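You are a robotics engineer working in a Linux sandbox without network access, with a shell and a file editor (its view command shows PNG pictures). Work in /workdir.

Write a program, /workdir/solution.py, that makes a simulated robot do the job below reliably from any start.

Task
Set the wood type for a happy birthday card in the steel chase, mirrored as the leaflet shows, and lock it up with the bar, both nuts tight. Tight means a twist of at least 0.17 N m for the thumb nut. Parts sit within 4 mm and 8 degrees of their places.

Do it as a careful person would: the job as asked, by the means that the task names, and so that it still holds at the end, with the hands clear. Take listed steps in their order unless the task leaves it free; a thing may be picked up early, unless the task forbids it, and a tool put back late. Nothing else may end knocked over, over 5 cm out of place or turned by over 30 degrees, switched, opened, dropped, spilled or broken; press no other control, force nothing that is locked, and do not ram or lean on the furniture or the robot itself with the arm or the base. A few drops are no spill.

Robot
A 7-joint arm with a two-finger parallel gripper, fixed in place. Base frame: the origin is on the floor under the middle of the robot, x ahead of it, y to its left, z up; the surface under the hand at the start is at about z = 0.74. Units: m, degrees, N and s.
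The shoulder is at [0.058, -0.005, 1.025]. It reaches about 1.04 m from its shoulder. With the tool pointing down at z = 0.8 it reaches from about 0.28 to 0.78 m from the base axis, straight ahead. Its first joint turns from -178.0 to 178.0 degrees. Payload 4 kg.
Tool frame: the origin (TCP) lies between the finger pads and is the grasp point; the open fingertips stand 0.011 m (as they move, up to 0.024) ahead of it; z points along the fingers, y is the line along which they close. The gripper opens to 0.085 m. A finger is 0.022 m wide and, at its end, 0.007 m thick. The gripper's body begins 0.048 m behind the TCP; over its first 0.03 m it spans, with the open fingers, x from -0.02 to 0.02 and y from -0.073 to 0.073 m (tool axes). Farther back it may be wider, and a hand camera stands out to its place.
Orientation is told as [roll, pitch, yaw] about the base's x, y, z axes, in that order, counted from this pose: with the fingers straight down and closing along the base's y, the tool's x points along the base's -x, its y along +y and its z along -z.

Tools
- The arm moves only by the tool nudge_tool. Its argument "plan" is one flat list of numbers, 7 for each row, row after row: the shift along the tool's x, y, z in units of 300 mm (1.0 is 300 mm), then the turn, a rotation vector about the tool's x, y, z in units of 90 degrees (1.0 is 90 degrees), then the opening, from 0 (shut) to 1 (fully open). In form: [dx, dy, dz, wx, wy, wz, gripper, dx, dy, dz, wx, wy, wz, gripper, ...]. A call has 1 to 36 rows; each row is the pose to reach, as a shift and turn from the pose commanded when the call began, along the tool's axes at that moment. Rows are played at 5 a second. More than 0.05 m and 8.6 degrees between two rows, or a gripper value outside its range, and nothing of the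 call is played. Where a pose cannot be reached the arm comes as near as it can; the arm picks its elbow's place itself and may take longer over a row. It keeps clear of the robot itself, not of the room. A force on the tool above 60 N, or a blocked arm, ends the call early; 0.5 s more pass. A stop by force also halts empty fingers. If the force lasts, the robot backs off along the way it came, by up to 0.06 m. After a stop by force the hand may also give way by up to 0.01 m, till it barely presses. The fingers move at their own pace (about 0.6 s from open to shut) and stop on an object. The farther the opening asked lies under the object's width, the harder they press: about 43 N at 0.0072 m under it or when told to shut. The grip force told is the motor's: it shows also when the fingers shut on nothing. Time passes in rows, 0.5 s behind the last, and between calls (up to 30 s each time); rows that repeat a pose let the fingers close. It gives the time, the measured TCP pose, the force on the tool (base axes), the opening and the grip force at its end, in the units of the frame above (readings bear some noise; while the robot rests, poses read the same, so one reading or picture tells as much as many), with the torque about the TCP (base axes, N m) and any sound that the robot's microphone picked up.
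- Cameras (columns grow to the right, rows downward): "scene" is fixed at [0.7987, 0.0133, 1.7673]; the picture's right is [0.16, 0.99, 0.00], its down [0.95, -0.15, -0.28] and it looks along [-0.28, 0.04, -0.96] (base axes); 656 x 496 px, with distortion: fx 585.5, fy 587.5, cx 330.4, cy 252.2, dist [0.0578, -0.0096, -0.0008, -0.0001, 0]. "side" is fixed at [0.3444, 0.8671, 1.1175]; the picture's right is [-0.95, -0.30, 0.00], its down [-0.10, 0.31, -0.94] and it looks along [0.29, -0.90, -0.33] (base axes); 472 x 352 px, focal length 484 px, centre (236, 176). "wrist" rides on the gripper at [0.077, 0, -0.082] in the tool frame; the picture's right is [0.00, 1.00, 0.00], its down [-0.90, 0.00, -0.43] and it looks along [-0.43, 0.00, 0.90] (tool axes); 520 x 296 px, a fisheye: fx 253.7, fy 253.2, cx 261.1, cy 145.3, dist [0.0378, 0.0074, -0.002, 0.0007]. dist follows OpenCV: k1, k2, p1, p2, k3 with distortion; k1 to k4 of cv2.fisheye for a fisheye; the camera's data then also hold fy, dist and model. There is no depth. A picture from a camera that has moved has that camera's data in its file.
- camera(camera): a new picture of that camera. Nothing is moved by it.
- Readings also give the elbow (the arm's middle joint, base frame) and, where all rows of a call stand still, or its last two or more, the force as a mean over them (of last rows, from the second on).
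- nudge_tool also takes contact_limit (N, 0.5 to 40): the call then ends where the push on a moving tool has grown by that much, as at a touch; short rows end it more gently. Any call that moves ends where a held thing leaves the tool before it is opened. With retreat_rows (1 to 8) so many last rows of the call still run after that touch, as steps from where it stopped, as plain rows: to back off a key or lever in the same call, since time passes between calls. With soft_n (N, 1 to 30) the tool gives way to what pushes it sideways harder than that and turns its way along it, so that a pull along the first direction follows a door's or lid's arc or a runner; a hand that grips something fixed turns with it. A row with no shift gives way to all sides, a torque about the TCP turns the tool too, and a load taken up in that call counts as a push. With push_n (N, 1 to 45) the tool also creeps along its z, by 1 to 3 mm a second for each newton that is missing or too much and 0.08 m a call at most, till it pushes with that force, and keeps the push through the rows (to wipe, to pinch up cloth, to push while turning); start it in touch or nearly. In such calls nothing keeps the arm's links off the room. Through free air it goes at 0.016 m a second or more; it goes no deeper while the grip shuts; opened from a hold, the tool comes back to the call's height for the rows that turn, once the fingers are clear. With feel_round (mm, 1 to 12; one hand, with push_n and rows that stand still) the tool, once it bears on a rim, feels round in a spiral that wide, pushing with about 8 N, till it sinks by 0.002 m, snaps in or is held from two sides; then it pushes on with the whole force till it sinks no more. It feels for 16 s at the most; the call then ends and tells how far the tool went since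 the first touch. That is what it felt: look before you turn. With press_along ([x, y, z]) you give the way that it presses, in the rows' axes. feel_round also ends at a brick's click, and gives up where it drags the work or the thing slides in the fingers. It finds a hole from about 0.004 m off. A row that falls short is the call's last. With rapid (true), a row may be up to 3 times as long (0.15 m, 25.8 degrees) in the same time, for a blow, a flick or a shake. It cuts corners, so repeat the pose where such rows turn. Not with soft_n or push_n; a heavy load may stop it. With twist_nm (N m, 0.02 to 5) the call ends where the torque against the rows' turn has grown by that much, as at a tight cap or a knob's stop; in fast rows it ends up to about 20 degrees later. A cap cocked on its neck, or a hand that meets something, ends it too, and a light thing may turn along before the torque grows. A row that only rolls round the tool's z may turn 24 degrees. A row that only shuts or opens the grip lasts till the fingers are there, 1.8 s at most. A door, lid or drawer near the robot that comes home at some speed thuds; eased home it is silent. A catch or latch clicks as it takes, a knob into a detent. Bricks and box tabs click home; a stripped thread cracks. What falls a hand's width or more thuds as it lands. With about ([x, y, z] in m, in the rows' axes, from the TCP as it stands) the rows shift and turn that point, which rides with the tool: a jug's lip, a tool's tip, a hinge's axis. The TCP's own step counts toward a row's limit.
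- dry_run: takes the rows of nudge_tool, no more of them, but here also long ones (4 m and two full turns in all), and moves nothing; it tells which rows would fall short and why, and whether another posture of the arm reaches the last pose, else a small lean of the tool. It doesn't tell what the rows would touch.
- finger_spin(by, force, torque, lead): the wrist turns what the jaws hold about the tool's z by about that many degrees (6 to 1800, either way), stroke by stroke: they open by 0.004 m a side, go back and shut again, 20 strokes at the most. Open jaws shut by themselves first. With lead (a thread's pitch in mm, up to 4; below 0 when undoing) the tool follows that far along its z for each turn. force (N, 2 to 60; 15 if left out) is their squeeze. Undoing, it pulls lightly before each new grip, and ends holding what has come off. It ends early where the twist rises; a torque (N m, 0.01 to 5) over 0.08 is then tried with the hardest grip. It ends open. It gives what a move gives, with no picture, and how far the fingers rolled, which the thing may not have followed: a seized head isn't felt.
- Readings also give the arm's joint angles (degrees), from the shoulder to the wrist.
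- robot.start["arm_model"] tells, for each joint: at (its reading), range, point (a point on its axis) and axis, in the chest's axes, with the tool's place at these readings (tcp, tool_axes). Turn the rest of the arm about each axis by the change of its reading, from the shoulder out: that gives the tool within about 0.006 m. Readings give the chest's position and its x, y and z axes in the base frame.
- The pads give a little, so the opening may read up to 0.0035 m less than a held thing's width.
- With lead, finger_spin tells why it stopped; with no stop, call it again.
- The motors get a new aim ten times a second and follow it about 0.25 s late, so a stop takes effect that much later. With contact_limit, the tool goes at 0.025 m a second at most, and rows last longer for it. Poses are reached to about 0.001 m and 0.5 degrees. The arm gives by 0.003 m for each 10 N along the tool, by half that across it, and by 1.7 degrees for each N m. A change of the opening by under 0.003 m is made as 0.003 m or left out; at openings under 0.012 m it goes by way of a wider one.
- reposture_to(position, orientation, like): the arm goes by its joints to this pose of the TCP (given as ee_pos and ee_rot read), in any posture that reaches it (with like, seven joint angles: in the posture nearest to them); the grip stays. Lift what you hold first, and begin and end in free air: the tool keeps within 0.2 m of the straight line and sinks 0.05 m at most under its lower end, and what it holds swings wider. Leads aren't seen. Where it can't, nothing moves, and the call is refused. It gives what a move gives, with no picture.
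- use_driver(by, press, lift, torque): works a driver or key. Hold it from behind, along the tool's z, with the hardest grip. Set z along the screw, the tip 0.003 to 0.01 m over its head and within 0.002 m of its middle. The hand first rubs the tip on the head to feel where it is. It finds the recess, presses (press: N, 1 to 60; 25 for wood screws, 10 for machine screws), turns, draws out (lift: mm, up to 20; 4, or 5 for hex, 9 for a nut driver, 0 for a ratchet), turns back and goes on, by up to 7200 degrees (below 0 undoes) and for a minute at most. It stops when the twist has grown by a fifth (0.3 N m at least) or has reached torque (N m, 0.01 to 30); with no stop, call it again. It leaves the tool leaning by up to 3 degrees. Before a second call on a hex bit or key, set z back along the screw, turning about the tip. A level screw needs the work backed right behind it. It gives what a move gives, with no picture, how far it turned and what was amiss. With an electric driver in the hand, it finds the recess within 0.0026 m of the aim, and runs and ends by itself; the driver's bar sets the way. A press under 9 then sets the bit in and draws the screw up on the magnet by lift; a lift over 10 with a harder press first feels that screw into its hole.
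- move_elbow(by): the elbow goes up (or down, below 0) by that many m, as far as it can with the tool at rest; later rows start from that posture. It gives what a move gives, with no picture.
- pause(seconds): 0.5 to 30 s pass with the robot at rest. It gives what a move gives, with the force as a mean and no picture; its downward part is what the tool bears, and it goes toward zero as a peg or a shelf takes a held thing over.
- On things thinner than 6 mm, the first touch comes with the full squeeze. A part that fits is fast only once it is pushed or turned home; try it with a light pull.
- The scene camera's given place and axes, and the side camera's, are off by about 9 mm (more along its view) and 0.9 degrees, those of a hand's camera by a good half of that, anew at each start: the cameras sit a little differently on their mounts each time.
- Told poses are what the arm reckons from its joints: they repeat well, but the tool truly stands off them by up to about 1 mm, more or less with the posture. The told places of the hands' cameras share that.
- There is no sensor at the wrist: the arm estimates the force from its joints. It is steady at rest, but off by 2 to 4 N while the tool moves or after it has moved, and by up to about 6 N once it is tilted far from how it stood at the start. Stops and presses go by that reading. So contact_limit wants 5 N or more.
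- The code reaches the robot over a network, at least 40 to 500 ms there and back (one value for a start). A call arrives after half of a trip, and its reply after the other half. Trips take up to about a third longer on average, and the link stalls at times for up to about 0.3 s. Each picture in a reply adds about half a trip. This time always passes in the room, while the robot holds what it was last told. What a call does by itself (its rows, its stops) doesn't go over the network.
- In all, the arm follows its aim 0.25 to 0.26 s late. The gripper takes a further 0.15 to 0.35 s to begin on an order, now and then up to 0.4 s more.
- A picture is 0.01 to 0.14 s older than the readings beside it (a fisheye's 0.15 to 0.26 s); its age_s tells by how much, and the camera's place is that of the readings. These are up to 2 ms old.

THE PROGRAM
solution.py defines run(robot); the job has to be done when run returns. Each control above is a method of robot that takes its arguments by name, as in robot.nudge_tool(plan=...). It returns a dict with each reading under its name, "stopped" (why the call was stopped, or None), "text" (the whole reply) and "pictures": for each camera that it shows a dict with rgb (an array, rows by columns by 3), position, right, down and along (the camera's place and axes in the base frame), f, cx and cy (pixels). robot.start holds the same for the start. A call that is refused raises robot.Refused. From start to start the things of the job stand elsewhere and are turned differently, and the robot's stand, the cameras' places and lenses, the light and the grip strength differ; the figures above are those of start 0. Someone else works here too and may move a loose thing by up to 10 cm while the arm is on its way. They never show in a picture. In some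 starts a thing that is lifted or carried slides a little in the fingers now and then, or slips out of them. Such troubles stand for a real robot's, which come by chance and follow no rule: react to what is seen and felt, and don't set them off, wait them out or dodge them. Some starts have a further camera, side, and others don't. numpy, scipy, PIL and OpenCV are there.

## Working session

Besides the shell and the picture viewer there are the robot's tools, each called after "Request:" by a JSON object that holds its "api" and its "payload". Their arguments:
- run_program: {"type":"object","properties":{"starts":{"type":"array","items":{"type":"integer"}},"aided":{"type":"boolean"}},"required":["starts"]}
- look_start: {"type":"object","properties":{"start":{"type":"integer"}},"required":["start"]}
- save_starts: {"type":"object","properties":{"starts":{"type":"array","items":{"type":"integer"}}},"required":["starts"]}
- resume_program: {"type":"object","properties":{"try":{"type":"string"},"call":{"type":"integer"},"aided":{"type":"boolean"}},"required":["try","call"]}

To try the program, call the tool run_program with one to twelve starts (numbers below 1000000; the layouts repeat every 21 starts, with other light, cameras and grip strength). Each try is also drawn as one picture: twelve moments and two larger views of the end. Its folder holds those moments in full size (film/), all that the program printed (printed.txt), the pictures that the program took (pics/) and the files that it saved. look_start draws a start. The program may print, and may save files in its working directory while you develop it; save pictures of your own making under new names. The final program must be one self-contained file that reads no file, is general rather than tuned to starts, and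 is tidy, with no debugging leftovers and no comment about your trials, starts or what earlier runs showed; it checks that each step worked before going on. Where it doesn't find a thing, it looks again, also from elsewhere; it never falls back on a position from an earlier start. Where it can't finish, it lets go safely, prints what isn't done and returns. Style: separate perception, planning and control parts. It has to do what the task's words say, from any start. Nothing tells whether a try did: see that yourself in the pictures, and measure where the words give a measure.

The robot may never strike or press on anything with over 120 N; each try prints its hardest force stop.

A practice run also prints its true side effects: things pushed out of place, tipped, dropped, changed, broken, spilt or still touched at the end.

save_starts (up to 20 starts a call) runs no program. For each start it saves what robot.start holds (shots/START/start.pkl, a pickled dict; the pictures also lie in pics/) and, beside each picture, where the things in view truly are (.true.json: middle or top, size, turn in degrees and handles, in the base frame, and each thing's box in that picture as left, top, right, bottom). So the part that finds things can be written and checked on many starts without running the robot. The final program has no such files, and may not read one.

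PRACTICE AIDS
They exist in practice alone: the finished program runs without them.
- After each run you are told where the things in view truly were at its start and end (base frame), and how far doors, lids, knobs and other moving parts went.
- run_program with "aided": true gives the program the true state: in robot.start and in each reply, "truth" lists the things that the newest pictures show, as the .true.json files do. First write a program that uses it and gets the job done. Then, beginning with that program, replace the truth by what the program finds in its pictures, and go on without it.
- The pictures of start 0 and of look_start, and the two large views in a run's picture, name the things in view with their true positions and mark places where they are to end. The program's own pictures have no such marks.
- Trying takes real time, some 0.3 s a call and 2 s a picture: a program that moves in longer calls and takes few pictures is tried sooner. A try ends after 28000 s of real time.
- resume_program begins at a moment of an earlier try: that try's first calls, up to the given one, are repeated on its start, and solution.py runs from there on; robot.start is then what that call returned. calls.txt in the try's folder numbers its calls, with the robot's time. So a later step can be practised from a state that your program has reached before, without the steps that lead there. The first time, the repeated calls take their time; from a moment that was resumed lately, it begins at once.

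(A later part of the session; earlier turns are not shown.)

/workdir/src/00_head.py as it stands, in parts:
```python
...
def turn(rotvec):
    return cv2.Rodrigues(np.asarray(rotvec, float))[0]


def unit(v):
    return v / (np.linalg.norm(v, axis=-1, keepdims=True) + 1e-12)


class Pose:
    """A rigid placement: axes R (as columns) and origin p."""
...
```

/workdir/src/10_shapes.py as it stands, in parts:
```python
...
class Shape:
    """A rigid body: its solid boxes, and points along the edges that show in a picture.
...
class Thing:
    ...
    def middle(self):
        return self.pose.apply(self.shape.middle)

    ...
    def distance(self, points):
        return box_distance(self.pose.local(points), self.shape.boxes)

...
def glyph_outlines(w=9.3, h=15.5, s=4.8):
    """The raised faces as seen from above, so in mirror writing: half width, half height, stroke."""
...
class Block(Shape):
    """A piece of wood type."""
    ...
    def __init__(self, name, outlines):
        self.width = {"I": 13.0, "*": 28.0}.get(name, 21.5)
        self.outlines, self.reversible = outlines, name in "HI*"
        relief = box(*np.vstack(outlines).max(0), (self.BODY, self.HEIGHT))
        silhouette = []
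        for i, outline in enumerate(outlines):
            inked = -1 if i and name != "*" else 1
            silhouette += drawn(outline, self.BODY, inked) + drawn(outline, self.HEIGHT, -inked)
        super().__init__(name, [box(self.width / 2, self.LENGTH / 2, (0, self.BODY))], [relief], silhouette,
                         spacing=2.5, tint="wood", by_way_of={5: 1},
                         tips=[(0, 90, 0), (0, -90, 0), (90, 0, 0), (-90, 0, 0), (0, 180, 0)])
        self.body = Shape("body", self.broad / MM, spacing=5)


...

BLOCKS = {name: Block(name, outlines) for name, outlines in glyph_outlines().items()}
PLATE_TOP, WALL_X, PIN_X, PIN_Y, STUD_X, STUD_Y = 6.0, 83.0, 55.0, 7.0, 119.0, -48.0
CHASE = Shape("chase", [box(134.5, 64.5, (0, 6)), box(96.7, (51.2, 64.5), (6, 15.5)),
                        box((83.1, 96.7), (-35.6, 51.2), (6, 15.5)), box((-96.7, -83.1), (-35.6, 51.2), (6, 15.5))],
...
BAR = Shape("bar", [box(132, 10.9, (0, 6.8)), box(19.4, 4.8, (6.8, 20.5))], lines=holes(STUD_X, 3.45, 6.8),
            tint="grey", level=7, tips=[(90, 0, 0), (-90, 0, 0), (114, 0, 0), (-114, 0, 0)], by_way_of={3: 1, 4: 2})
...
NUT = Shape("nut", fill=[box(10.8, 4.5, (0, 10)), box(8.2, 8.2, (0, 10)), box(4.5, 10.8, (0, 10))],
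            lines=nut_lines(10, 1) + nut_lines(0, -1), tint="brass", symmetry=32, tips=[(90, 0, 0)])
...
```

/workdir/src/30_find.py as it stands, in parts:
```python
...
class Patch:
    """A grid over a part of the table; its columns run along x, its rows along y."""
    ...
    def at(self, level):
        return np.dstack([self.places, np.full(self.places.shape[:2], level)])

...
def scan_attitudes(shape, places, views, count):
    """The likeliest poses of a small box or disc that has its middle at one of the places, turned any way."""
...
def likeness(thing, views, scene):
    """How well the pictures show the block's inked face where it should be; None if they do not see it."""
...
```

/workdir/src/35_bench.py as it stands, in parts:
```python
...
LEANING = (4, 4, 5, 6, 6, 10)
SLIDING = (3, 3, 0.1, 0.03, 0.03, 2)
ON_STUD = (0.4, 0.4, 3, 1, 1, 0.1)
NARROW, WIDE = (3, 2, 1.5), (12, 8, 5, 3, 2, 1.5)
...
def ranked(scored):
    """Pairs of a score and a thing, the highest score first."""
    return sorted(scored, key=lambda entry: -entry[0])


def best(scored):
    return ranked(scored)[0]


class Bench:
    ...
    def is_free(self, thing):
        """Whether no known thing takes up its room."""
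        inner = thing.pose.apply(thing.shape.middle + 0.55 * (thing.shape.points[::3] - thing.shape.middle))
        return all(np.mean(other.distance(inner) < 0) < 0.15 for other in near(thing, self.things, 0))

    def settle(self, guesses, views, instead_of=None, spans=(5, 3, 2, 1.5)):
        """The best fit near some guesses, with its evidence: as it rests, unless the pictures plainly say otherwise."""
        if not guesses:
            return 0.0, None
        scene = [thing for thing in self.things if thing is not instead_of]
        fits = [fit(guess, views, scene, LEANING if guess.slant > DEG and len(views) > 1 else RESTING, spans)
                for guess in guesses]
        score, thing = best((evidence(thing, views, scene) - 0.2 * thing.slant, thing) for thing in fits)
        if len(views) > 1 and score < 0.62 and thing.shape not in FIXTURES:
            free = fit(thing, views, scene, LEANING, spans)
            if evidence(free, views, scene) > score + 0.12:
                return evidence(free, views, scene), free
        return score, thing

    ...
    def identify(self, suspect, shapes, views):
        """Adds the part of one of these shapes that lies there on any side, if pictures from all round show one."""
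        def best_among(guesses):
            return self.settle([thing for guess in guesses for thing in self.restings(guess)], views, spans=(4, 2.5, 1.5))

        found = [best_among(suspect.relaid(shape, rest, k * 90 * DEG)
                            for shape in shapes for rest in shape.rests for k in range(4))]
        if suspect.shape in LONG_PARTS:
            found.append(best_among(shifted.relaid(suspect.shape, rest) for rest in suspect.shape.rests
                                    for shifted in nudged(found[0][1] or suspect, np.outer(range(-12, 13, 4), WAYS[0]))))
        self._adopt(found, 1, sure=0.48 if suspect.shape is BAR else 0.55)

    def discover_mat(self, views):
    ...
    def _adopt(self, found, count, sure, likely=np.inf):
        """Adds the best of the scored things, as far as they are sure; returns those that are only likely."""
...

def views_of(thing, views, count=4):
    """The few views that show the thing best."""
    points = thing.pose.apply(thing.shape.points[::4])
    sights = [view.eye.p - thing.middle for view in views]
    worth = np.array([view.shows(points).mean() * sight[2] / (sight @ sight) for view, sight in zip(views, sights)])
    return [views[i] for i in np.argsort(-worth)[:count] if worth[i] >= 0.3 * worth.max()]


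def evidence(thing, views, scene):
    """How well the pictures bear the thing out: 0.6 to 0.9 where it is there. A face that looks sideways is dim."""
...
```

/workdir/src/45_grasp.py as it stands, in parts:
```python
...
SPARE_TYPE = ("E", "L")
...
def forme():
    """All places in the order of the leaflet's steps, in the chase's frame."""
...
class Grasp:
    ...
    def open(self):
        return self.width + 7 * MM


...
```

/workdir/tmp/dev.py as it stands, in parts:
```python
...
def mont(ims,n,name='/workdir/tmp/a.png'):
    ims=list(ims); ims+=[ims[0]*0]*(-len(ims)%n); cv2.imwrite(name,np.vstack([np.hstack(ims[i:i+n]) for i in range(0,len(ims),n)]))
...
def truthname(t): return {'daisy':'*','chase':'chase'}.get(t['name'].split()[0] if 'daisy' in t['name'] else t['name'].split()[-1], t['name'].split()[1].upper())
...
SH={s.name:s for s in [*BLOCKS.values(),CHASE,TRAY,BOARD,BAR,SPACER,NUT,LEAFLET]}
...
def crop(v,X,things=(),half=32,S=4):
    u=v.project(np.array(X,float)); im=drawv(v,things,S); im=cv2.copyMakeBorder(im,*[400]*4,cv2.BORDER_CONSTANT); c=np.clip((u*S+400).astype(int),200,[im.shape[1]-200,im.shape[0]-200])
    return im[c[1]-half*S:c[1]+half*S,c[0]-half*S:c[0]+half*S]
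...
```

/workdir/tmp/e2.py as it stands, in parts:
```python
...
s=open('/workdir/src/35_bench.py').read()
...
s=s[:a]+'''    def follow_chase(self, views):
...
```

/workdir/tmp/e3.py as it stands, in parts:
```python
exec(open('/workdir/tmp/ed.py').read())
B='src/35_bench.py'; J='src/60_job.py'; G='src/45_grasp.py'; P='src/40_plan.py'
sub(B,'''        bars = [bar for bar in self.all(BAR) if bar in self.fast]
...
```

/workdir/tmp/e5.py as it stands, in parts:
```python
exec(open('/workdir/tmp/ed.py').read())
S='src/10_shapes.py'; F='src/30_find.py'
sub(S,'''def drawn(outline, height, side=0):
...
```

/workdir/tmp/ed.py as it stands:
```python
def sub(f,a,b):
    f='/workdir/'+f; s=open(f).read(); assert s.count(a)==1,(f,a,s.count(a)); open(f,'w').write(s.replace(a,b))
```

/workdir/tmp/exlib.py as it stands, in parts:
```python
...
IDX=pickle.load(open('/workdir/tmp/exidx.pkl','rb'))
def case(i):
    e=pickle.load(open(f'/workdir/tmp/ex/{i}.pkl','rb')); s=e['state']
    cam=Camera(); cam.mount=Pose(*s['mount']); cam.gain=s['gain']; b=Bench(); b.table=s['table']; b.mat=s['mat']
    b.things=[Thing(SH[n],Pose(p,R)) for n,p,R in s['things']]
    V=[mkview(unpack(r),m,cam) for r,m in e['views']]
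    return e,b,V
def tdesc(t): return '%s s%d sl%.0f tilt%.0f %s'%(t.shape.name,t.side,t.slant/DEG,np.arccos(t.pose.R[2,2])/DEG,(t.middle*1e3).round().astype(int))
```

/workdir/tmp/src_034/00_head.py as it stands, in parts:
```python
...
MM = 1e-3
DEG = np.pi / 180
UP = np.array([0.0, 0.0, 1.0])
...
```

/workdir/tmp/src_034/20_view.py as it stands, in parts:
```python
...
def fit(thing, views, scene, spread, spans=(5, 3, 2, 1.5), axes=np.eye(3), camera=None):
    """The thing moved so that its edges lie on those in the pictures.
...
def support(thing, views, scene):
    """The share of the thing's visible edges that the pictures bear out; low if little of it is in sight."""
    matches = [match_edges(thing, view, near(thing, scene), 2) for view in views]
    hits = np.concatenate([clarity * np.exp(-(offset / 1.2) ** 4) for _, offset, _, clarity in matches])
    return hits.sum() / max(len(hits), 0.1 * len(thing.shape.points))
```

```bash
cd /workdir; sed -n 270,540p src/60_job.py; cat tmp/t8.py tmp/exlib.py
```

```text
            def hand_at(x, y, z):
                return place @ Pose(np.array([x + dx, y + dy, z]) * MM) @ way_round @ arm.load.pose.inv()

            def too_high():
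                if not arm.grips(grasp.width):
                    raise Trouble("it left the fingers")
                return (place.local((arm.pose @ arm.load.pose).p)[2] - slot.let_go) / MM

            (self.slide_into_row if slot.row else self.lower_onto_pins)(slot, hand_at)
            if slot.shape is NUT and too_high() < -1.5:
                slid_down += 1
            elif too_high() < 1.8:
                self.release(part, grasp, place.shifted(slot.let_go * UP * (slot.shape is NUT)) @ way_round)
                return self.check_place(part, slot)
            self.lift(part, grasp)
            if slid_down == 2:
                break
        if slot.shape is NUT:  # its thread starts from one face only
            self.turn_over(part, grasp)
        raise Trouble("it does not go in")

    def check_place(self, part, slot):
        bench, view = self.bench, self.arm.look()
        bench.follow_chase([view])
        if not bench.confirm(part, [view]):
            bench.forget(part)
        if part not in bench.things or not is_in_place(part, slot, bench.chase):
            raise Trouble("it does not sit in its place")

    def slide_into_row(self, slot, hand_at):
        """Down beside its place, over to the spacer, down along it, and up against the row; then it eases off."""
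        arm, depth = self.arm, slot.let_go / MM
        beside, along, against = (ROW_GAP, 1.5 * slot.row), 2.0 if slot.first else 1.0, -0.4 * slot.row
        if (arm.move(hand_at(*beside, 27), pace=0.01)
                or arm.move(hand_at(*beside, 12.8), pace=0.004, contact_limit=8)
                or arm.move(hand_at(along, against, 12.8), hand_at(along, against, depth), pace=0.002, contact_limit=10)):
            return
        arm.move(hand_at(-0.6, against, depth), hand_at(-0.6, against, depth), hand_at(0.6, 0.3 * slot.row, depth),
                 pace=0.002, contact_limit=14)

    def lower_onto_pins(self, slot, hand_at):
        """Straight down. The bar first comes in from the front, and so pushes the type up to the spacer."""
        arm = self.arm
        way = [(-6.5, 28), (-6.5, 18.4), (0.7, 18.4), (0, 18.4)] if slot.shape is BAR else [(0, 13)]
        if not arm.move(*(hand_at(0, y, z) for y, z in way), pace=0.004, rest=1, contact_limit=10):
            arm.move(hand_at(0, 0, -0.5), pace=0.002, contact_limit=6 if slot.shape is NUT else 8)

    def turn_over(self, nut, grasp):
        """Puts down the nut that is held, stands it on its rim, takes it anew and lays it on its other face."""
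        arm, bench = self.arm, self.bench
        plan = plan_turning_over(nut, grasp, bench)
        if not plan:
            raise Trouble("there is no room to turn it over")
        self.deliver(nut, grasp, plan[1])
        place = Pose([*nut.pose.p[:2], plan[0].p[2]], plan[0].R)
        flat, on_rim, aloft = (swing_about(place, height * MM) for height in (5.3, 12.3, 20))
        self.scout.travel(hover(flat[0], grasp.open, None, bench))
        for approach in (flat[:1], on_rim[::-1]):
            if arm.move(*approach, pace=0.005, contact_limit=10):
                raise Trouble("the hand met something")
            self.take_nut()
            arm.move(*aloft, pace=0.005)
            arm.move(on_rim[-1], pace=0.002, contact_limit=6)
            arm.grip(NUT_OPEN)

    def tighten(self, nut, slot):
        """Turns a nut down its stud, stroke by stroke, until the arm feels the twist asked for; False if it never does."""
        arm, bench = self.arm, self.bench

        def ready():
            seat = (bench.chase.pose @ slot.pose).p
            tips = max(nut.pose.p[2] + 2 * MM, seat[2] + 5 * MM)
            return hand_pose([*seat[:2], tips + fingertip(NUT_WIDTH)], bearing(seat) + np.pi + STROKE / 2)

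        arm.asked = NUT_OPEN
        self.scout.travel(hover(ready(), NUT_OPEN, None, bench))
        felt = 0
        for stroke in range(MOST_STROKES):
            view = arm.look()
            bench.follow_chase([view])
            seat = bench.chase.pose @ slot.pose
            if not bench.gauge(nut, seat, view):
                raise Trouble("it is not seen on its stud")
            if arm.move(ready(), pace=0.005, contact_limit=8):
                raise Trouble("the hand met something")
            if seat.local(nut.pose.p)[2] > (1.2 if stroke < 10 else 2.5) * MM:
                self.take_nut()
                arm.roll(STROKE, 14 * DEG, MM)
                turned = STROKE
            else:
                felt, turned = self.feel_for_twist(felt)
            arm.grip(NUT_OPEN)
            if felt >= TIMES_FELT:
                arm.rise(bench.table + CARRY_HEIGHT)
                return True
            arm.roll(-turned, 20 * DEG)
        return False

    def take_off(self, nut, grasp):
        """Lifts a nut that only spins on its stud off that, and turns it over."""
        self.pick(nut, grasp)
        self.turn_over(nut, grasp)
        raise Trouble("it does not get tight")

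    def take_nut(self):
        self.arm.grip(0)
        if not self.arm.grips(NUT_WIDTH):
            self.arm.grip(NUT_OPEN)
            raise Trouble("the grip missed")

    def feel_for_twist(self, felt, steps=32):
        """One slow stroke, which counts on how often the nut has stood the twist; tells that and how far it went.

        The arm's reading drifts as it moves, so a twist is measured by how much it drops when the fingers open.
        """
        arm = self.arm
        idle = arm.twist
        self.take_nut()
        for step in range(1, steps + 1):
            arm.roll(STROKE / steps, 10 * DEG, 0.7 * MM / steps)
            held = arm.twist
            if held - idle > 0.15:
                arm.grip(NUT_OPEN)
                idle = arm.twist
                felt += held - idle > TIGHT
                if felt >= TIMES_FELT:
                    break
                self.take_nut()
        return felt, STROKE * step / steps


# =============================================================================
# Control: the job
# =============================================================================

MOST_STEPS, MOST_SETBACKS = 150, 7


class Job:
    """Fills the slots in their order, and looks again whenever a step has not worked."""

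    def __init__(self, robot):
        self.arm, self.bench, self.slots = Arm(robot), Bench(), forme()
        self.scout = Scout(self.arm, self.bench, self.slots)
        self.setter = Setter(self.arm, self.bench, self.scout)
        self.tight, self.in_hand, self.last_place = set(), (None, None), self.arm.pose.p

    def occupant(self, slot):
        return next((t for t in self.bench.all(slot.shape) if is_in_place(t, slot, self.bench.chase)), None)

    def seated(self):
        return [self.occupant(slot) for slot in self.slots]

    def to_do(self):
        if not self.bench.all(CHASE):
            return self.slots
        return [slot for slot in self.slots if not self.occupant(slot) or slot.shape is NUT and slot not in self.tight]

    def fill(self, slot):
        """Brings a slot one move nearer to being done."""
        bench, setter = self.bench, self.setter
        earlier = self.slots[:self.slots.index(slot)]
        done = [self.occupant(other) for other in earlier]
        bench.fast = done if slot.shape is NUT else done[:1]
        nut = self.occupant(slot)
        if nut and setter.tighten(nut, slot):
            return self.tight.add(slot)
        if nut:
            return self.handle(setter.take_off, nut, plan_resting(nut, 0, bench)[:1])
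        for other, thing in zip(earlier, done):
            if slot.row and other.row == slot.row:
                thing.pose = bench.chase.pose @ other.pose  # where this block is about to push it
        movable = [thing for thing in bench.things if thing.shape not in FIXTURES and thing not in bench.fast]
        seated = self.seated()
        blocking = [thing for thing in movable if bench.in_chase(thing) and thing not in seated]
        blocking += in_the_way(slot, [thing for thing in movable if thing not in done + blocking], bench)
        parts = [thing for thing in blocking if thing.shape is slot.shape][:1]
        for thing in blocking:
            if thing not in parts:
                return self.make_room([thing, *neighbours(thing, movable, bench)])
        parts = parts or [thing for thing in bench.all(slot.shape) if thing not in seated]
        if not parts:
            return self.scout.search(slot.shape, self.last_place)
        for part in parts:
            plan = plan_setting(part, slot, bench)
            if plan:
                return self.handle(setter.set_in, part, plan, slot)
        for part in parts:
            plan = plan_staging(part, slot, bench)
            if plan:
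                return self.handle(setter.shift, part, plan)
        return self.make_room(blocking + neighbours(parts[0], movable, bench))

    def make_room(self, things):
        """Takes the first of these things that can be gripped out of the way."""
        for thing in things:
            plan = plan_resting(thing, thing.side, self.bench)
            if plan:
                return self.handle(self.setter.shift, thing, plan)
        raise Trouble("the hand has no room")

    def handle(self, action, part, plan, *more):
        self.in_hand, self.last_place = (part, plan[0]), part.pose.p
        action(part, *plan, *more)

    def empty_hand(self):
        if self.arm.load:
            self.setter.park(*self.in_hand)
        self.arm.rise(self.bench.table + CARRY_HEIGHT)

    def recover(self, afresh):
        bench, place = self.bench, self.arm.pose.p
        self.empty_hand()
        bench.fast = bench.fast[:1]
        part, self.in_hand = self.in_hand[0], (None, None)
        if part in bench.things and (part.side or not isinstance(part.shape, Block)) and part not in self.seated():
            self.scout.reexamine(part)
        if afresh or not bench.all(CHASE):
            self.scout.get_bearings()
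        else:
            self.scout.look_again(place)

    def work(self):
        """Returns why the job was given up, or None once it is done."""
        setbacks, inspected, due = Counter(), False, self.scout.get_bearings
        for _ in range(MOST_STEPS):
            slot = next(iter(self.to_do()), None)
            try:
                if due:
                    due()
                    due = None
                elif self.slots[-1] in self.tight:
                    self.bench.fast = []
                    self.scout.inspect()
                    return "it does not look right" if self.to_do() else None
                elif slot.shape in (BAR, NUT) and not self.occupant(slot) and not inspected:
                    self.scout.inspect()
                    inspected = True
                else:
                    inspected = False
                    self.fill(slot)
            except Exception as trouble:  # whatever went wrong, the hand is emptied and the work looked at again
                setbacks[slot] += 1
                if setbacks[slot] > MOST_SETBACKS:
                    return str(trouble)
                afresh = type(trouble) is not Trouble or due == self.scout.get_bearings or setbacks[slot] % 3 == 0
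                due = functools.partial(self.recover, afresh)
        return "it takes too many moves"

    def stand_back(self):
        """Leaves the hand empty, open and well above the work."""
        try:
            self.empty_hand()
        except Trouble:
            self.arm.move(self.arm.aim.shifted(-0.3 * UP), pace=0.004, contact_limit=6)
            self.arm.grip(self.arm.opening + 0.01)
            self.arm.load = None
        self.arm.rise(self.bench.table + 0.12)
        self.arm.grip(MAX_OPENING)


def run(robot):
    job = Job(robot)
    reason = job.work()
    job.stand_back()
    if reason:
        print(f"Stopped ({reason}). Not done: {', '.join(slot.name for slot in job.to_do())}.")
    else:
        print("The type is set and locked up, and both nuts are tight.")
exec(open('/workdir/tmp/exlib.py').read())
ims=[]
for i in map(int,sys.argv[1:]):
    e,b,V=case(i); t0=time.time()
    sh=SH[truthname(e['new'][0]) if e['new'] else e['name']]; body=getattr(sh,'body',sh)
    places=np.vstack([Patch(e['X'][:2],0.018,2*MM).at(b.table+z*MM).reshape(-1,3) for z in range(5,48,2)])
    free=np.min([t.distance(places) for t in b.things],0)>4*MM
    G=scan_attitudes(body,places[free],V,30); t1=time.time()
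    R=ranked([(support(f,V,b.things),f) for f in (fit(g,V,b.things,(4,4,4,10,10,10)) for g in G)])
    print(i,'%.1fs %.1fs'%(t1-t0,time.time()-t1),['%.2f'%s for s,f in R[:30:4]],(R[0][1].middle*1e3).round(),(np.arccos(abs(R[0][1].pose.R[2]))/DEG).round(),[(truthname(t),t['centre'],t['tilt']) for t in e['new']])
    ims+=[crop(v,R[0][1].middle,[R[0][1]],36,3) for v in (V+V)[:5]]
mont(ims,5)
exec(open('/workdir/tmp/dev.py').read())
IDX=pickle.load(open('/workdir/tmp/exidx.pkl','rb'))
def case(i):
    e=pickle.load(open(f'/workdir/tmp/ex/{i}.pkl','rb')); s=e['state']
    cam=Camera(); cam.mount=Pose(*s['mount']); cam.gain=s['gain']; b=Bench(); b.table=s['table']; b.mat=s['mat']
    b.things=[Thing(SH[n],Pose(p,R)) for n,p,R in s['things']]
    V=[mkview(unpack(r),m,cam) for r,m in e['views']]
    return e,b,V
def tdesc(t): return '%s s%d sl%.0f tilt%.0f %s'%(t.shape.name,t.side,t.slant/DEG,np.arccos(t.pose.R[2,2])/DEG,(t.middle*1e3).round().astype(int))
```

```bash
cd /workdir; cp -r src tmp/src_035; cat > tmp/e6.py <<'EOF'
exec(open('/workdir/tmp/ed.py').read())
sub('src/10_shapes.py','''        self.body = Shape("body", self.broad / MM, spacing=5)
''','')
sub('src/10_shapes.py','''BLOCKS = {name: Block(name, outlines) for name, outlines in glyph_outlines().items()}
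''','''BLOCKS = {name: Block(name, outlines) for name, outlines in glyph_outlines().items()}
BODIES = {block.width: Shape("body", block.broad / MM, spacing=5) for block in BLOCKS.values()}
''')
sub('src/35_bench.py','''SLIDING = (3, 3, 0.1, 0.03, 0.03, 2)
''','''TUMBLING = (4, 4, 4, 10, 10, 10)
SLIDING = (3, 3, 0.1, 0.03, 0.03, 2)
''')
sub('src/35_bench.py','''        self._adopt(found, 1, sure=0.48 if suspect.shape is BAR else 0.55)
''','''        elif best(found)[0] < 0.7:
            found += [(score - 0.05, thing) for score, thing in self._tumbled(shapes, suspect.middle, views)]
        self._adopt(found, 1, sure=0.48 if suspect.shape is BAR else 0.55)

    def _tumbled(self, shapes, about, views):
        """Scored fits of a nut or of type about that place, however it has come to lie."""
        places = np.vstack([Patch(about[:2], 0.018, 2 * MM).at(self.table + z * MM).reshape(-1, 3) for z in range(5, 48, 2)])
        places = places[np.min([thing.distance(places) for thing in self.things], 0) > 4 * MM]
        bodies = [NUT] if NUT in shapes else {BODIES[shape.width] for shape in shapes}
        fits = [fit(guess, views, self.things, TUMBLING) for body in bodies for guess in scan_attitudes(body, places, views, 30)]
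        _, body = best((support(thing, views, self.things), thing) for thing in fits)
        fits = [fit(guess, views, self.things, TUMBLING, NARROW) for shape in shapes for guess in fillings(body, shape)]
        return [(evidence(thing, views, self.things), thing) for thing in fits]
''')
sub('src/35_bench.py','''def views_of(''','''def fillings(body, shape):
    """The ways in which a part may lie in that plain body's place; a nut's is the one nearest to its rests."""
    if shape is NUT:
        z = body.pose.R[:, 2] * np.sign(body.pose.R[2, 2])
        x = unit(np.cross(UP, z))
        axes = [np.c_[x, np.cross(z, x), z]]
    else:
        axes = [body.pose.R @ turn([0, quarters * 90 * DEG, 0]) @ turn(halves * np.pi * UP)
                for quarters in range(4) for halves in range(2)]
    return [Thing(shape, Pose(body.middle - R @ [0, 0, body.shape.middle[2]], R)) for R in axes]


def views_of(''')
sub('src/35_bench.py','evidence(thing, views, scene) - 0.2 * thing.slant, thing)','evidence(thing, views, scene) - min(0.2 * thing.slant, 0.06), thing)')
EOF
python tmp/e6.py; ./build.sh final; cat > tmp/t9.py <<'EOF'
exec(open('/workdir/tmp/exlib.py').read())
def missing(b):
    st=Counter([s.shape for s in forme()]+[BLOCKS[n] for n in SPARE_TYPE])
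    return st-Counter(t.shape for t in b.things)
if __name__=='__main__':
  ims=[]
  for i in map(int,sys.argv[1:]):
    e,b,V=case(i); t0=time.time()
    sh=SH[e['name']]
    shapes=[s for s in missing(b) if isinstance(s,Block)] if isinstance(sh,Block) else [sh]
    R=ranked(b._tumbled(shapes,e['X'],V))
    print(i,'%.1fs'%(time.time()-t0),[s.name for s in shapes],['%.2f %s'%(s,tdesc(f)) for s,f in R[:2]],[(truthname(t),t['centre'],t['tilt']) for t in e['new']])
    ims+=[crop(v,R[0][1].middle,[R[0][1]],36,3) for v in (V+V)[:5]]
  mont(ims,5)
EOF
python - <<'EOF'
exec(open('/workdir/tmp/exlib.py').read())
e,b,V=case(8); print(e.keys(), {k:(v if k not in('views','state') else '..') for k,v in e.items()})
EOF
timeout 500 python -u tmp/t9.py 8 49 106 225 361 394 440 477 498 182 355 356
```

```text
dict_keys(['d', 'call', 'name', 'X', 'res', 'state', 'truth', 'views', 'new']) {'d': '028_start37', 'call': 321, 'name': 'R', 'X': array([ 0.51, -0.08,  0.76]), 'res': '[]', 'state': '..', 'truth': [{'name': 'daisy block', 'centre': [0.45, -0.061, 0.758], 'size': [0.028, 0.034, 0.023], 'yaw': 161.0, 'tilt': 0, 'foot_top_z': [0.746, 0.769]}, {'name': 'letter h block', 'centre': [0.474, -0.069, 0.758], 'size': [0.022, 0.034, 0.023], 'yaw': -19.0, 'tilt': 0, 'foot_top_z': [0.746, 0.769]}, {'name': 'letter a block', 'centre': [0.579, -0.049, 0.758], 'size': [0.022, 0.034, 0.023], 'yaw': 161.0, 'tilt': 0, 'foot_top_z': [0.746, 0.769]}, {'name': 'letter p block', 'centre': [0.514, -0.083, 0.758], 'size': [0.022, 0.034, 0.023], 'yaw': 161.0, 'tilt': 0, 'foot_top_z': [0.746, 0.769]}, {'name': 'letter p block', 'centre': [0.535, -0.09, 0.758], 'size': [0.022, 0.034, 0.023], 'yaw': 161.0, 'tilt': 0, 'foot_top_z': [0.746, 0.769]}, {'name': 'letter y block', 'centre': [0.555, -0.097, 0.758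], 'size': [0.022, 0.034, 0.023], 'yaw': 161.0, 'tilt': 0, 'foot_top_z': [0.746, 0.769]}, {'name': 'daisy block', 'centre': [0.578, -0.106, 0.758], 'size': [0.028, 0.034, 0.023], 'yaw': -19.0, 'tilt': 0, 'foot_top_z': [0.746, 0.769]}, {'name': 'letter b block', 'centre': [0.578, -0.427, 0.757], 'size': [0.022, 0.034, 0.023], 'yaw': -104.0, 'tilt': 0, 'foot_top_z': [0.745, 0.768]}, {'name': 'letter i block', 'centre': [0.729, 0.124, 0.757], 'size': [0.013, 0.034, 0.023], 'yaw': 164.0, 'tilt': 0, 'foot_top_z': [0.745, 0.768]}, {'name': 'letter r block', 'centre': [0.519, -0.095, 0.781], 'size': [0.022, 0.034, 0.023], 'yaw': 177.0, 'tilt': 0, 'foot_top_z': [0.769, 0.793]}, {'name': 'letter t block', 'centre': [0.517, -0.029, 0.758], 'size': [0.022, 0.034, 0.023], 'yaw': 161.0, 'tilt': 0, 'foot_top_z': [0.746, 0.769]}, {'name': 'letter h block', 'centre': [0.538, -0.035, 0.758], 'size': [0.022, 0.034, 0.023], 'yaw': -19.0, 'tilt': 0, 'foot_top_z': [0.746, 0.769]}, {'name': 'letter d block', 'centre': [0.558, -0.043, 0.758], 'size': [0.022, 0.034, 0.023], 'yaw': 161.0, 'tilt': 0, 'foot_top_z': [0.746, 0.769]}, {'name': 'letter a block', 'centre': [0.494, -0.076, 0.758], 'size': [0.022, 0.034, 0.023], 'yaw': 161.0, 'tilt': 0, 'foot_top_z': [0.746, 0.769]}, {'name': 'letter y block', 'centre': [0.599, -0.057, 0.758], 'size': [0.022, 0.034, 0.023], 'yaw': 161.0, 'tilt': 0, 'foot_top_z': [0.746, 0.769]}], 'views': '..', 'new': [{'name': 'letter r block', 'centre': [0.519, -0.095, 0.781], 'size': [0.022, 0.034, 0.023], 'yaw': 177.0, 'tilt': 0, 'foot_top_z': [0.769, 0.793]}]}Traceback (most recent call last):
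  File "/workdir/tmp/t9.py", line 11, in <module>
    R=ranked(b._tumbled(shapes,e['X'],V))
             ~~~~~~~~~~^^^^^^^^^^^^^^^^^
  File "/workdir/src/35_bench.py", line 171, in _tumbled
    _, body = best((support(thing, views, self.things), thing) for thing in fits)
              ~~~~^^^^^^^^^^^^^^^^^^^^^^^^^^^^^^^^^^^^^^^^^^^^^^^^^^^^^^^^^^^^^^^
  File "/workdir/src/35_bench.py", line 24, in best
    return ranked(scored)[0]
           ~~~~~~~~~~~~~~^^^
IndexError: list index out of range
```

```bash
cd /workdir; python - <<'EOF'
exec(open('/workdir/tmp/exlib.py').read())
for i in (8,49,106):
    e,b,V=case(i); print(e['name'],[t.shape.name for t in b.things])
EOF
cat tmp/dev.py | head -60
```

```text
R ['chase', 'leaflet', 'tray', 'tray', 'board', 'bar', 'nut', 'nut', 'E', 'I', 'B', 'R', 'L', 'spacer', '*', 'Y', 'P', 'P', 'A', 'H', '*', 'Y', 'A', 'D', 'H', 'T']
Y ['chase', 'leaflet', 'tray', 'tray', 'board', 'bar', 'nut', 'nut', 'P', 'D', 'A', 'E', 'T', 'I', 'Y', 'H', 'A', 'R', 'Y', 'L', 'H', 'P', 'B', 'spacer', '*', '*']
I ['chase', 'leaflet', 'tray', 'tray', 'board', 'bar', 'nut', 'nut', 'E', 'I', 'B', 'L', 'spacer', '*', 'Y', 'P', 'P', 'A', 'H', '*', 'Y', 'A', 'D', 'H', 'T', 'R']
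import glob,pickle,sys,time
for f in sorted(glob.glob('/workdir/src/*.py')): exec(compile(open(f).read(),f,'exec'))
np.set_printoptions(precision=2,suppress=True,linewidth=200)
def handof(r): return Pose(r['ee_pos'],Rotation.from_euler('xyz',r['ee_rot'],degrees=True).as_matrix()@FINGERS_DOWN)
def mkview(r,m,cam):
    h=handof(m); return View(r['pictures']['wrist'],h,cam,[Thing(Shape('hand',fill=finger_boxes(m['opening'])+PALM_BOXES),h)])
def drawv(v,things,S=2,scene=()):
    im=cv2.resize(v.rgb[:,:,::-1].astype(np.uint8),None,fx=S,fy=S,interpolation=cv2.INTER_CUBIC)
    for t in things:
        P=t.edges_toward(v.eye.p)[0]; P=P[v.shows(P,[x for x in scene if x is not t])]
        for u in v.project(P): cv2.circle(im,tuple(np.round(((u+0.5)*S-0.5)*16).astype(int)),12,(255,255,0),-1,cv2.LINE_AA,4)
    return im
def mont(ims,n,name='/workdir/tmp/a.png'):
    ims=list(ims); ims+=[ims[0]*0]*(-len(ims)%n); cv2.imwrite(name,np.vstack([np.hstack(ims[i:i+n]) for i in range(0,len(ims),n)]))
def parfit(make,par,pose,views,spans=(6,4,3,2,1.5),free=(0,1,5)):
    par=np.array(par,float)
    for span in spans:
        th=Thing(make(*par),pose); rows=[]
        D=[]
        for k in range(len(par)):
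            s2=make(*(par+1e-3*np.eye(len(par))[k]))
            from scipy.spatial import cKDTree
            d,i=cKDTree(s2.points).query(th.shape.points); D.append(np.where(d[:,None]<1e-5,(s2.points[i]-th.shape.points)/1e-3,0)@pose.R.T)
        for v in views:
            seen=v.shows(pose.apply(th.shape.points),[th])
            p,o,g,c=match_edges(th,v,[],span)
            rows.append((np.c_[np.c_[g,np.cross(p-pose.p,g)][:,free],np.array([(d[seen]*g).sum(1) for d in D]).T],o,c))
        n=len(free)+len(par); st=robust_solve(*map(np.concatenate,zip(*rows)),np.diag([1.]*len(free)+[0.05]*len(par)),np.zeros(n),max(.35,span/5))
        s6=np.zeros(6); s6[list(free)]=st[:len(free)]; pose=pose.moved(s6); par=par+st[len(free):]
    th=Thing(make(*par),pose); print(par,pose.p*1e3,round(pose.yaw/DEG,2),round(support(th,views,[]),2)); return th
def tri(obs,x0=(0.6,0,0.8)):
    from scipy.optimize import least_squares
    r=least_squares(lambda X:np.concatenate([v.project(X)-u for v,u in obs]),x0); return r.x*1e3,r.fun
def onz(v,u,z):
    from scipy.optimize import least_squares
    return least_squares(lambda X:v.project(np.r_[X,z])-u,v.eye.p[:2]+0.01).x*1e3
def loadlog(d):
    log=pickle.load(open(f'/workdir/runs/{d}/log.pkl','rb'))
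    return log
def unpack(r):
    r=dict(r); r['pictures']={k:dict(v,rgb=cv2.imdecode(v['rgb'],1)) for k,v in r.get('pictures',{}).items()}; return r
def logviews(log,cam):
    V=[];m=None
    for i,(name,kw,r) in enumerate(log):
        if name=='camera': v=mkview(unpack(r),m,cam); v.truth=r.get('truth',[]); v.call=i; V.append(v)
        elif 'ee_pos' in r: m=r
    return V
class EndOfLog(BaseException): pass
class Replay:
    class Refused(Exception): pass
    def __init__(s,log,upto=10**9): s.log=log; s.i=0; s.start=unpack(log[0][2]); s.upto=upto; s.warned=False
    def __getattr__(s,name):
        def call(**kw):
            s.i+=1
            if s.i>=min(len(s.log),s.upto): raise EndOfLog
            n,k,r=s.log[s.i]
            if n!=name: print('diverged at',s.i,n,name); raise EndOfLog
            if 'refused' in r: raise s.Refused(r['refused'])
            return unpack(r)
        return call
```

```bash
cd /workdir; sed -i 's/^    shapes=.*/    shapes=[SH[truthname(e["new"][0])] if e["new"] and isinstance(sh,Block) else sh]/' tmp/t9.py; timeout 500 python -u tmp/t9.py 8 49 106 225 361 394 440 477 498 182 355 356
```

```text
8 3.5s ['R'] ['0.80 R s0 sl1 tilt1 [519 -94 781]', '0.75 R s5 sl3 tilt177 [519 -95 778]'] [('R', [0.519, -0.095, 0.781], 0)]
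49 3.4s ['Y'] ['0.79 Y s5 sl0 tilt180 [577 160 752]', '0.79 Y s5 sl0 tilt180 [577 160 752]'] [('Y', [0.578, 0.16, 0.752], 180)]
106 2.0s ['I'] ['0.78 I s1 sl18 tilt108 [684 137 754]', '0.77 I s2 sl18 tilt108 [684 137 754]'] [('I', [0.683, 0.136, 0.754], 109)]
225 2.8s ['I'] ['0.69 I s2 sl1 tilt91 [707 343 751]', '0.69 I s1 sl1 tilt91 [707 343 751]'] [('I', [0.707, 0.343, 0.751], 90)]
361 2.6s ['T'] ['0.83 T s5 sl40 tilt140 [602  58 757]', '0.83 T s5 sl40 tilt140 [602  58 757]'] [('T', [0.604, 0.057, 0.759], 40)]
394 3.4s ['T'] ['0.82 T s5 sl40 tilt140 [602  58 757]', '0.82 T s5 sl40 tilt140 [602  58 757]'] [('T', [0.604, 0.057, 0.759], 40)]
440 2.4s ['T'] ['0.83 T s5 sl40 tilt140 [602  58 757]', '0.83 T s5 sl40 tilt140 [602  58 757]'] [('T', [0.604, 0.057, 0.759], 40)]
477 2.2s ['P'] ['0.69 P s5 sl22 tilt158 [562 342 760]', '0.69 P s5 sl22 tilt158 [562 342 760]'] [('P', [0.562, 0.342, 0.761], 156)]
498 2.8s ['P'] ['0.72 P s5 sl22 tilt158 [562 342 759]', '0.72 P s5 sl22 tilt158 [562 342 759]'] [('P', [0.562, 0.342, 0.761], 156)]
182 3.1s ['nut'] ['0.83 nut s1 sl45 tilt45 [420 138 766]'] []
355 3.5s ['nut'] ['0.55 nut s1 sl1 tilt89 [ 669 -124  753]'] []
356 2.3s ['nut'] ['0.46 nut s1 sl5 tilt85 [ 668 -124  753]'] []
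```

```bash
cd /workdir; cat > tmp/t10.py <<'EOF'
exec(open('/workdir/tmp/exlib.py').read())
ims=[]
for i in map(int,sys.argv[1:]):
    e,b,V=case(i); sh=SH[truthname(e['new'][0])]
    R=ranked(b._tumbled([sh],e['X'],V))
    print(i,[(truthname(t),t['centre'],t['tilt'],t['yaw']) for t in e['new']])
    for s,f in R: print('   %.2f sup %.2f like %s'%(s,support(f,V,b.things),likeness(f,V,b.things) and round(likeness(f,V,b.things),2)),tdesc(f),round(f.pose.yaw/DEG))
    ims+=[crop(v,R[0][1].middle,[],36,3) for v in (V+V)[:5]]
mont(ims,5)
EOF
timeout 500 python -u tmp/t10.py 361 106 225 477 8
```

```text
361 [('T', [0.604, 0.057, 0.759], 40, -133.0)]
   0.83 sup 0.83 like None T s5 sl40 tilt140 [602  58 757] -133
   0.83 sup 0.83 like None T s5 sl40 tilt140 [602  58 757] 47
   0.78 sup 0.85 like 0.74 T s0 sl40 tilt40 [603  56 760] -133
   0.65 sup 0.67 like 0.19 T s1 sl39 tilt92 [602  56 758] 134
   0.63 sup 0.66 like 0.11 T s2 sl39 tilt92 [602  56 758] -47
   0.57 sup 0.58 like 0.2 T s1 sl40 tilt89 [604  58 758] 134
   0.54 sup 0.56 like 0.17 T s2 sl40 tilt89 [604  58 758] -46
   0.47 sup 0.75 like 0.32 T s0 sl40 tilt40 [603  56 760] 47
106 [('I', [0.683, 0.136, 0.754], 109, -179.0)]
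   0.78 sup 0.75 like 0.47 I s1 sl18 tilt108 [684 137 754] -1
   0.77 sup 0.75 like 0.47 I s2 sl18 tilt108 [684 137 754] 179
   0.58 sup 0.59 like 0.25 I s2 sl15 tilt75 [686 137 755] 179
   0.58 sup 0.59 like 0.24 I s1 sl15 tilt75 [686 137 755] -1
   0.28 sup 0.28 like None I s5 sl26 tilt154 [687 137 755] 0
   0.28 sup 0.28 like None I s5 sl26 tilt154 [687 137 755] -180
   0.16 sup 0.28 like 0.11 I s0 sl27 tilt27 [686 137 758] 1
   0.16 sup 0.28 like 0.11 I s0 sl27 tilt27 [686 137 758] -179
225 [('I', [0.707, 0.343, 0.751], 90, -94.0)]
   0.69 sup 0.65 like 0.54 I s2 sl1 tilt91 [707 343 751] -59
   0.69 sup 0.65 like 0.54 I s1 sl1 tilt91 [707 343 751] 121
   0.59 sup 0.58 like 0.36 I s1 sl1 tilt89 [707 346 751] 110
   0.59 sup 0.58 like 0.36 I s2 sl1 tilt89 [707 346 751] -70
   0.25 sup 0.25 like None I s5 sl9 tilt171 [707 343 750] 99
   0.25 sup 0.25 like None I s5 sl9 tilt171 [707 343 750] -81
   0.10 sup 0.22 like 0.03 I s0 sl8 tilt8 [707 344 752] 96
   0.09 sup 0.22 like 0.03 I s0 sl8 tilt8 [707 344 752] -84
477 [('P', [0.562, 0.342, 0.761], 156, -13.0)]
   0.69 sup 0.69 like None P s5 sl22 tilt158 [562 342 760] -13
   0.69 sup 0.69 like None P s5 sl22 tilt158 [562 342 760] 167
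   0.63 sup 0.63 like None P s2 sl25 tilt115 [564 341 760] -1
   0.63 sup 0.63 like None P s1 sl25 tilt114 [564 341 760] 179
   0.49 sup 0.54 like -0.05 P s2 sl24 tilt67 [561 342 761] 0
   0.49 sup 0.53 like 0.02 P s1 sl24 tilt66 [561 342 761] 180
   0.17 sup 0.50 like -0.0 P s0 sl23 tilt23 [563 342 762] 167
   0.11 sup 0.48 like -0.07 P s0 sl23 tilt23 [563 342 762] -13
8 [('R', [0.519, -0.095, 0.781], 0, 177.0)]
   0.80 sup 0.82 like 0.79 R s0 sl1 tilt1 [519 -94 781] 178
   0.75 sup 0.75 like None R s5 sl3 tilt177 [519 -95 778] -2
   0.75 sup 0.75 like None R s5 sl3 tilt177 [519 -95 778] 178
   0.63 sup 0.65 like 0.22 R s2 sl5 tilt95 [521 -95 780] 12
   0.60 sup 0.60 like 0.29 R s1 sl5 tilt95 [521 -95 780] -167
   0.58 sup 0.65 like -0.17 R s2 sl5 tilt85 [518 -94 780] 9
   0.58 sup 0.64 like -0.14 R s1 sl5 tilt85 [518 -94 780] -167
   0.40 sup 0.60 like 0.3 R s0 sl1 tilt1 [519 -94 781] -2
```

View /workdir/tmp/a.png

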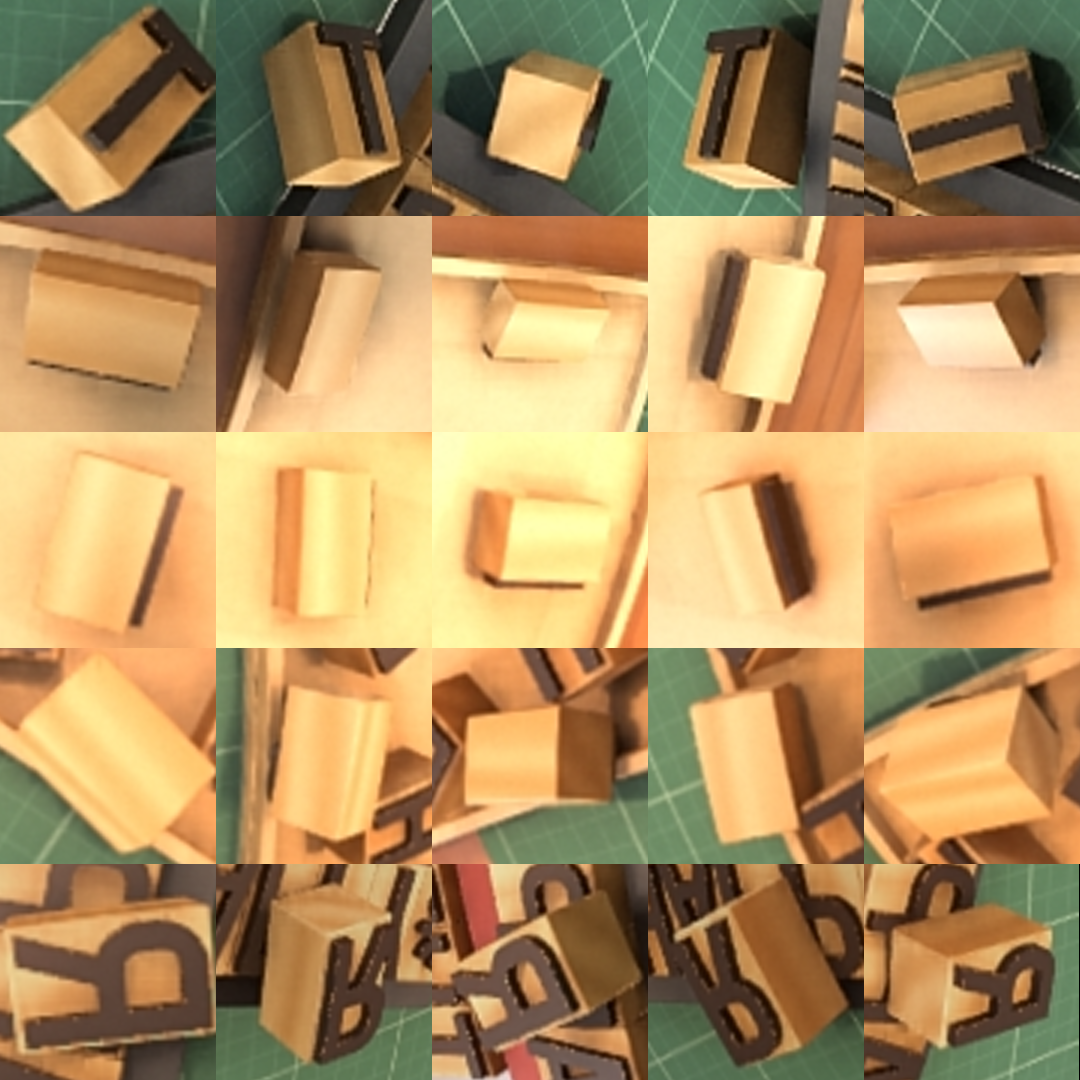

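```bash
cd /workdir; cat > tmp/t11.py <<'EOF'
exec(open('/workdir/tmp/exlib.py').read())
k=int(sys.argv[1]); out=[]
sel=[]; seen=set()
for i,run,call,name,X,res,new in IDX:
    if name in('bar','spacer'): continue
    key=(run,name=='nut',tuple(np.round(np.array(X[:2])/0.012)),res!='[]')
    if key in seen: continue
    seen.add(key); sel.append(i)
print(len(sel),flush=True)
for i in sel[k::2]:
    e,b,V=case(i); sh=SH[e['name']]
    if not V: continue
    if e['new'] and isinstance(sh,Block): sh=SH[truthname(e['new'][0])]
    t0=time.time()
    try: R=b._tumbled([sh],e['X'],V)
    except Exception as x: print(i,'ERR',repr(x)); continue
    def common(f):
        face=likeness(f,V,b.things) if isinstance(f.shape,Block) else 0.3
        return support(f,V,b.things)+0.15*((face or 0)-0.3)
    c,(s,f)=best([(common(f),(s,f)) for s,f in R])
    tr=min(e['truth'],key=lambda t:np.linalg.norm(f.middle-t['centre']))
    out.append((i,c,s,f.shape.name,f.pose.p,f.pose.R))
    print(i,e['d'],len(V),'%.1fs c%.2f e%.2f'%(time.time()-t0,c,s),tdesc(f),'free' if b.is_free(f) else 'TAKEN','| near',truthname(tr),'%.0fmm'%(np.linalg.norm(f.middle-tr['centre'])*1e3),tr['tilt'],'| new',len(e['new']),'old',e['res'][:40],flush=True)
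pickle.dump(out,open(f'/workdir/tmp/t11_{k}.pkl','wb'))
EOF
export OMP_NUM_THREADS=1 OPENBLAS_NUM_THREADS=1; (timeout 550 python -u tmp/t11.py 0 > tmp/t11_0.txt 2>&1 &) ; timeout 550 python -u tmp/t11.py 1 > tmp/t11_1.txt 2>&1; sleep 10; head -1 tmp/t11_0.txt; cat tmp/t11_?.txt | wc -l; cat tmp/t11_?.txt | grep -E ' c0\.[4-9]|ERR|Error' | sort -k5 | cut -c1-170
```

```text
410
41
11 028_start37 5 2.7s c0.46 e0.51 P s5 sl10 tilt170 [ 592 -243  751] free | near * 138mm 0 | new 0 old []
5 027_start31 5 2.9s c0.51 e0.51 A s2 sl21 tilt69 [560  46 772] free | near A 14mm 0 | new 0 old [('A', 0)]
6 027_start31 5 2.4s c0.74 e0.72 H s0 sl0 tilt0 [448 315 750] free | near H 2mm 0 | new 1 old [('H', 0)]
33 029_start46 5 2.6s c0.77 e0.82 * s5 sl0 tilt180 [ 444 -168  757] free | near * 1mm 180 | new 1 old [('*', 5)]
2 027_start28 5 2.3s c0.78 e0.78 B s1 sl12 tilt78 [ 581 -245  758] free | near B 1mm 78 | new 1 old [('B', 2)]
19 028_start73 5 2.6s c0.78 e0.78 Y s2 sl19 tilt85 [556  57 762] free | near Y 1mm 85 | new 1 old [('Y', 2)]
20 029_start43 5 2.7s c0.79 e0.79 A s2 sl21 tilt111 [580 222 753] free | near A 1mm 111 | new 1 old [('A', 5)]
29 029_start45 5 2.5s c0.79 e0.79 P s1 sl11 tilt90 [587 111 754] free | near P 1mm 90 | new 1 old [('P', 1)]
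16 028_start38 5 2.8s c0.80 e0.80 A s1 sl27 tilt90 [566 -36 763] free | near A 1mm 90 | new 1 old [('A', 1)]
15 028_start37 4 2.0s c0.83 e0.88 B s2 sl13 tilt100 [396  27 754] free | near B 1mm 100 | new 1 old [('B', 2)]
13 028_start37 5 2.6s c0.85 e0.85 R s2 sl0 tilt90 [ 538 -188  751] free | near R 1mm 90 | new 1 old [('R', 2)]
18 028_start40 5 2.4s c0.85 e0.85 Y s3 sl0 tilt90 [394 318 756] free | near Y 1mm 90 | new 1 old [('Y', 3)]
17 028_start40 5 2.6s c0.86 e0.86 Y s4 sl1 tilt90 [460  72 762] free | near Y 1mm 90 | new 1 old [('Y', 4)]
12 028_start37 5 2.6s c0.87 e0.87 P s3 sl1 tilt90 [ 495 -185  757] free | near P 0mm 90 | new 1 old [('P', 3)]
0 027_start28 5 2.8s c0.89 e0.75 H s0 sl0 tilt0 [616 -61 752] free | near H 0mm 0 | new 1 old [('H', 0)]
8 028_start37 5 3.0s c0.89 e0.80 R s0 sl1 tilt1 [519 -94 781] free | near R 1mm 0 | new 1 old []
7 028_start37 5 2.6s c0.90 e0.90 P s4 sl0 tilt90 [489 -76 763] free | near P 1mm 90 | new 1 old [('P', 4)]
ValueError: min() iterable argument is empty
ValueError: min() iterable argument is empty
```

```bash
cd /workdir; sed -i "s/tr=min(e\['truth'\],/tr=min(e['truth'] or [dict(name='letter e block',centre=[0,0,0],tilt=0)],/" tmp/t11.py; export OMP_NUM_THREADS=1 OPENBLAS_NUM_THREADS=1; (timeout 900 python -u tmp/t11.py 0 > tmp/t11_0.txt 2>&1 &) ; (timeout 900 python -u tmp/t11.py 1 > tmp/t11_1.txt 2>&1 &); sleep 570; cat tmp/t11_?.txt | wc -l
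```

```text
412
```

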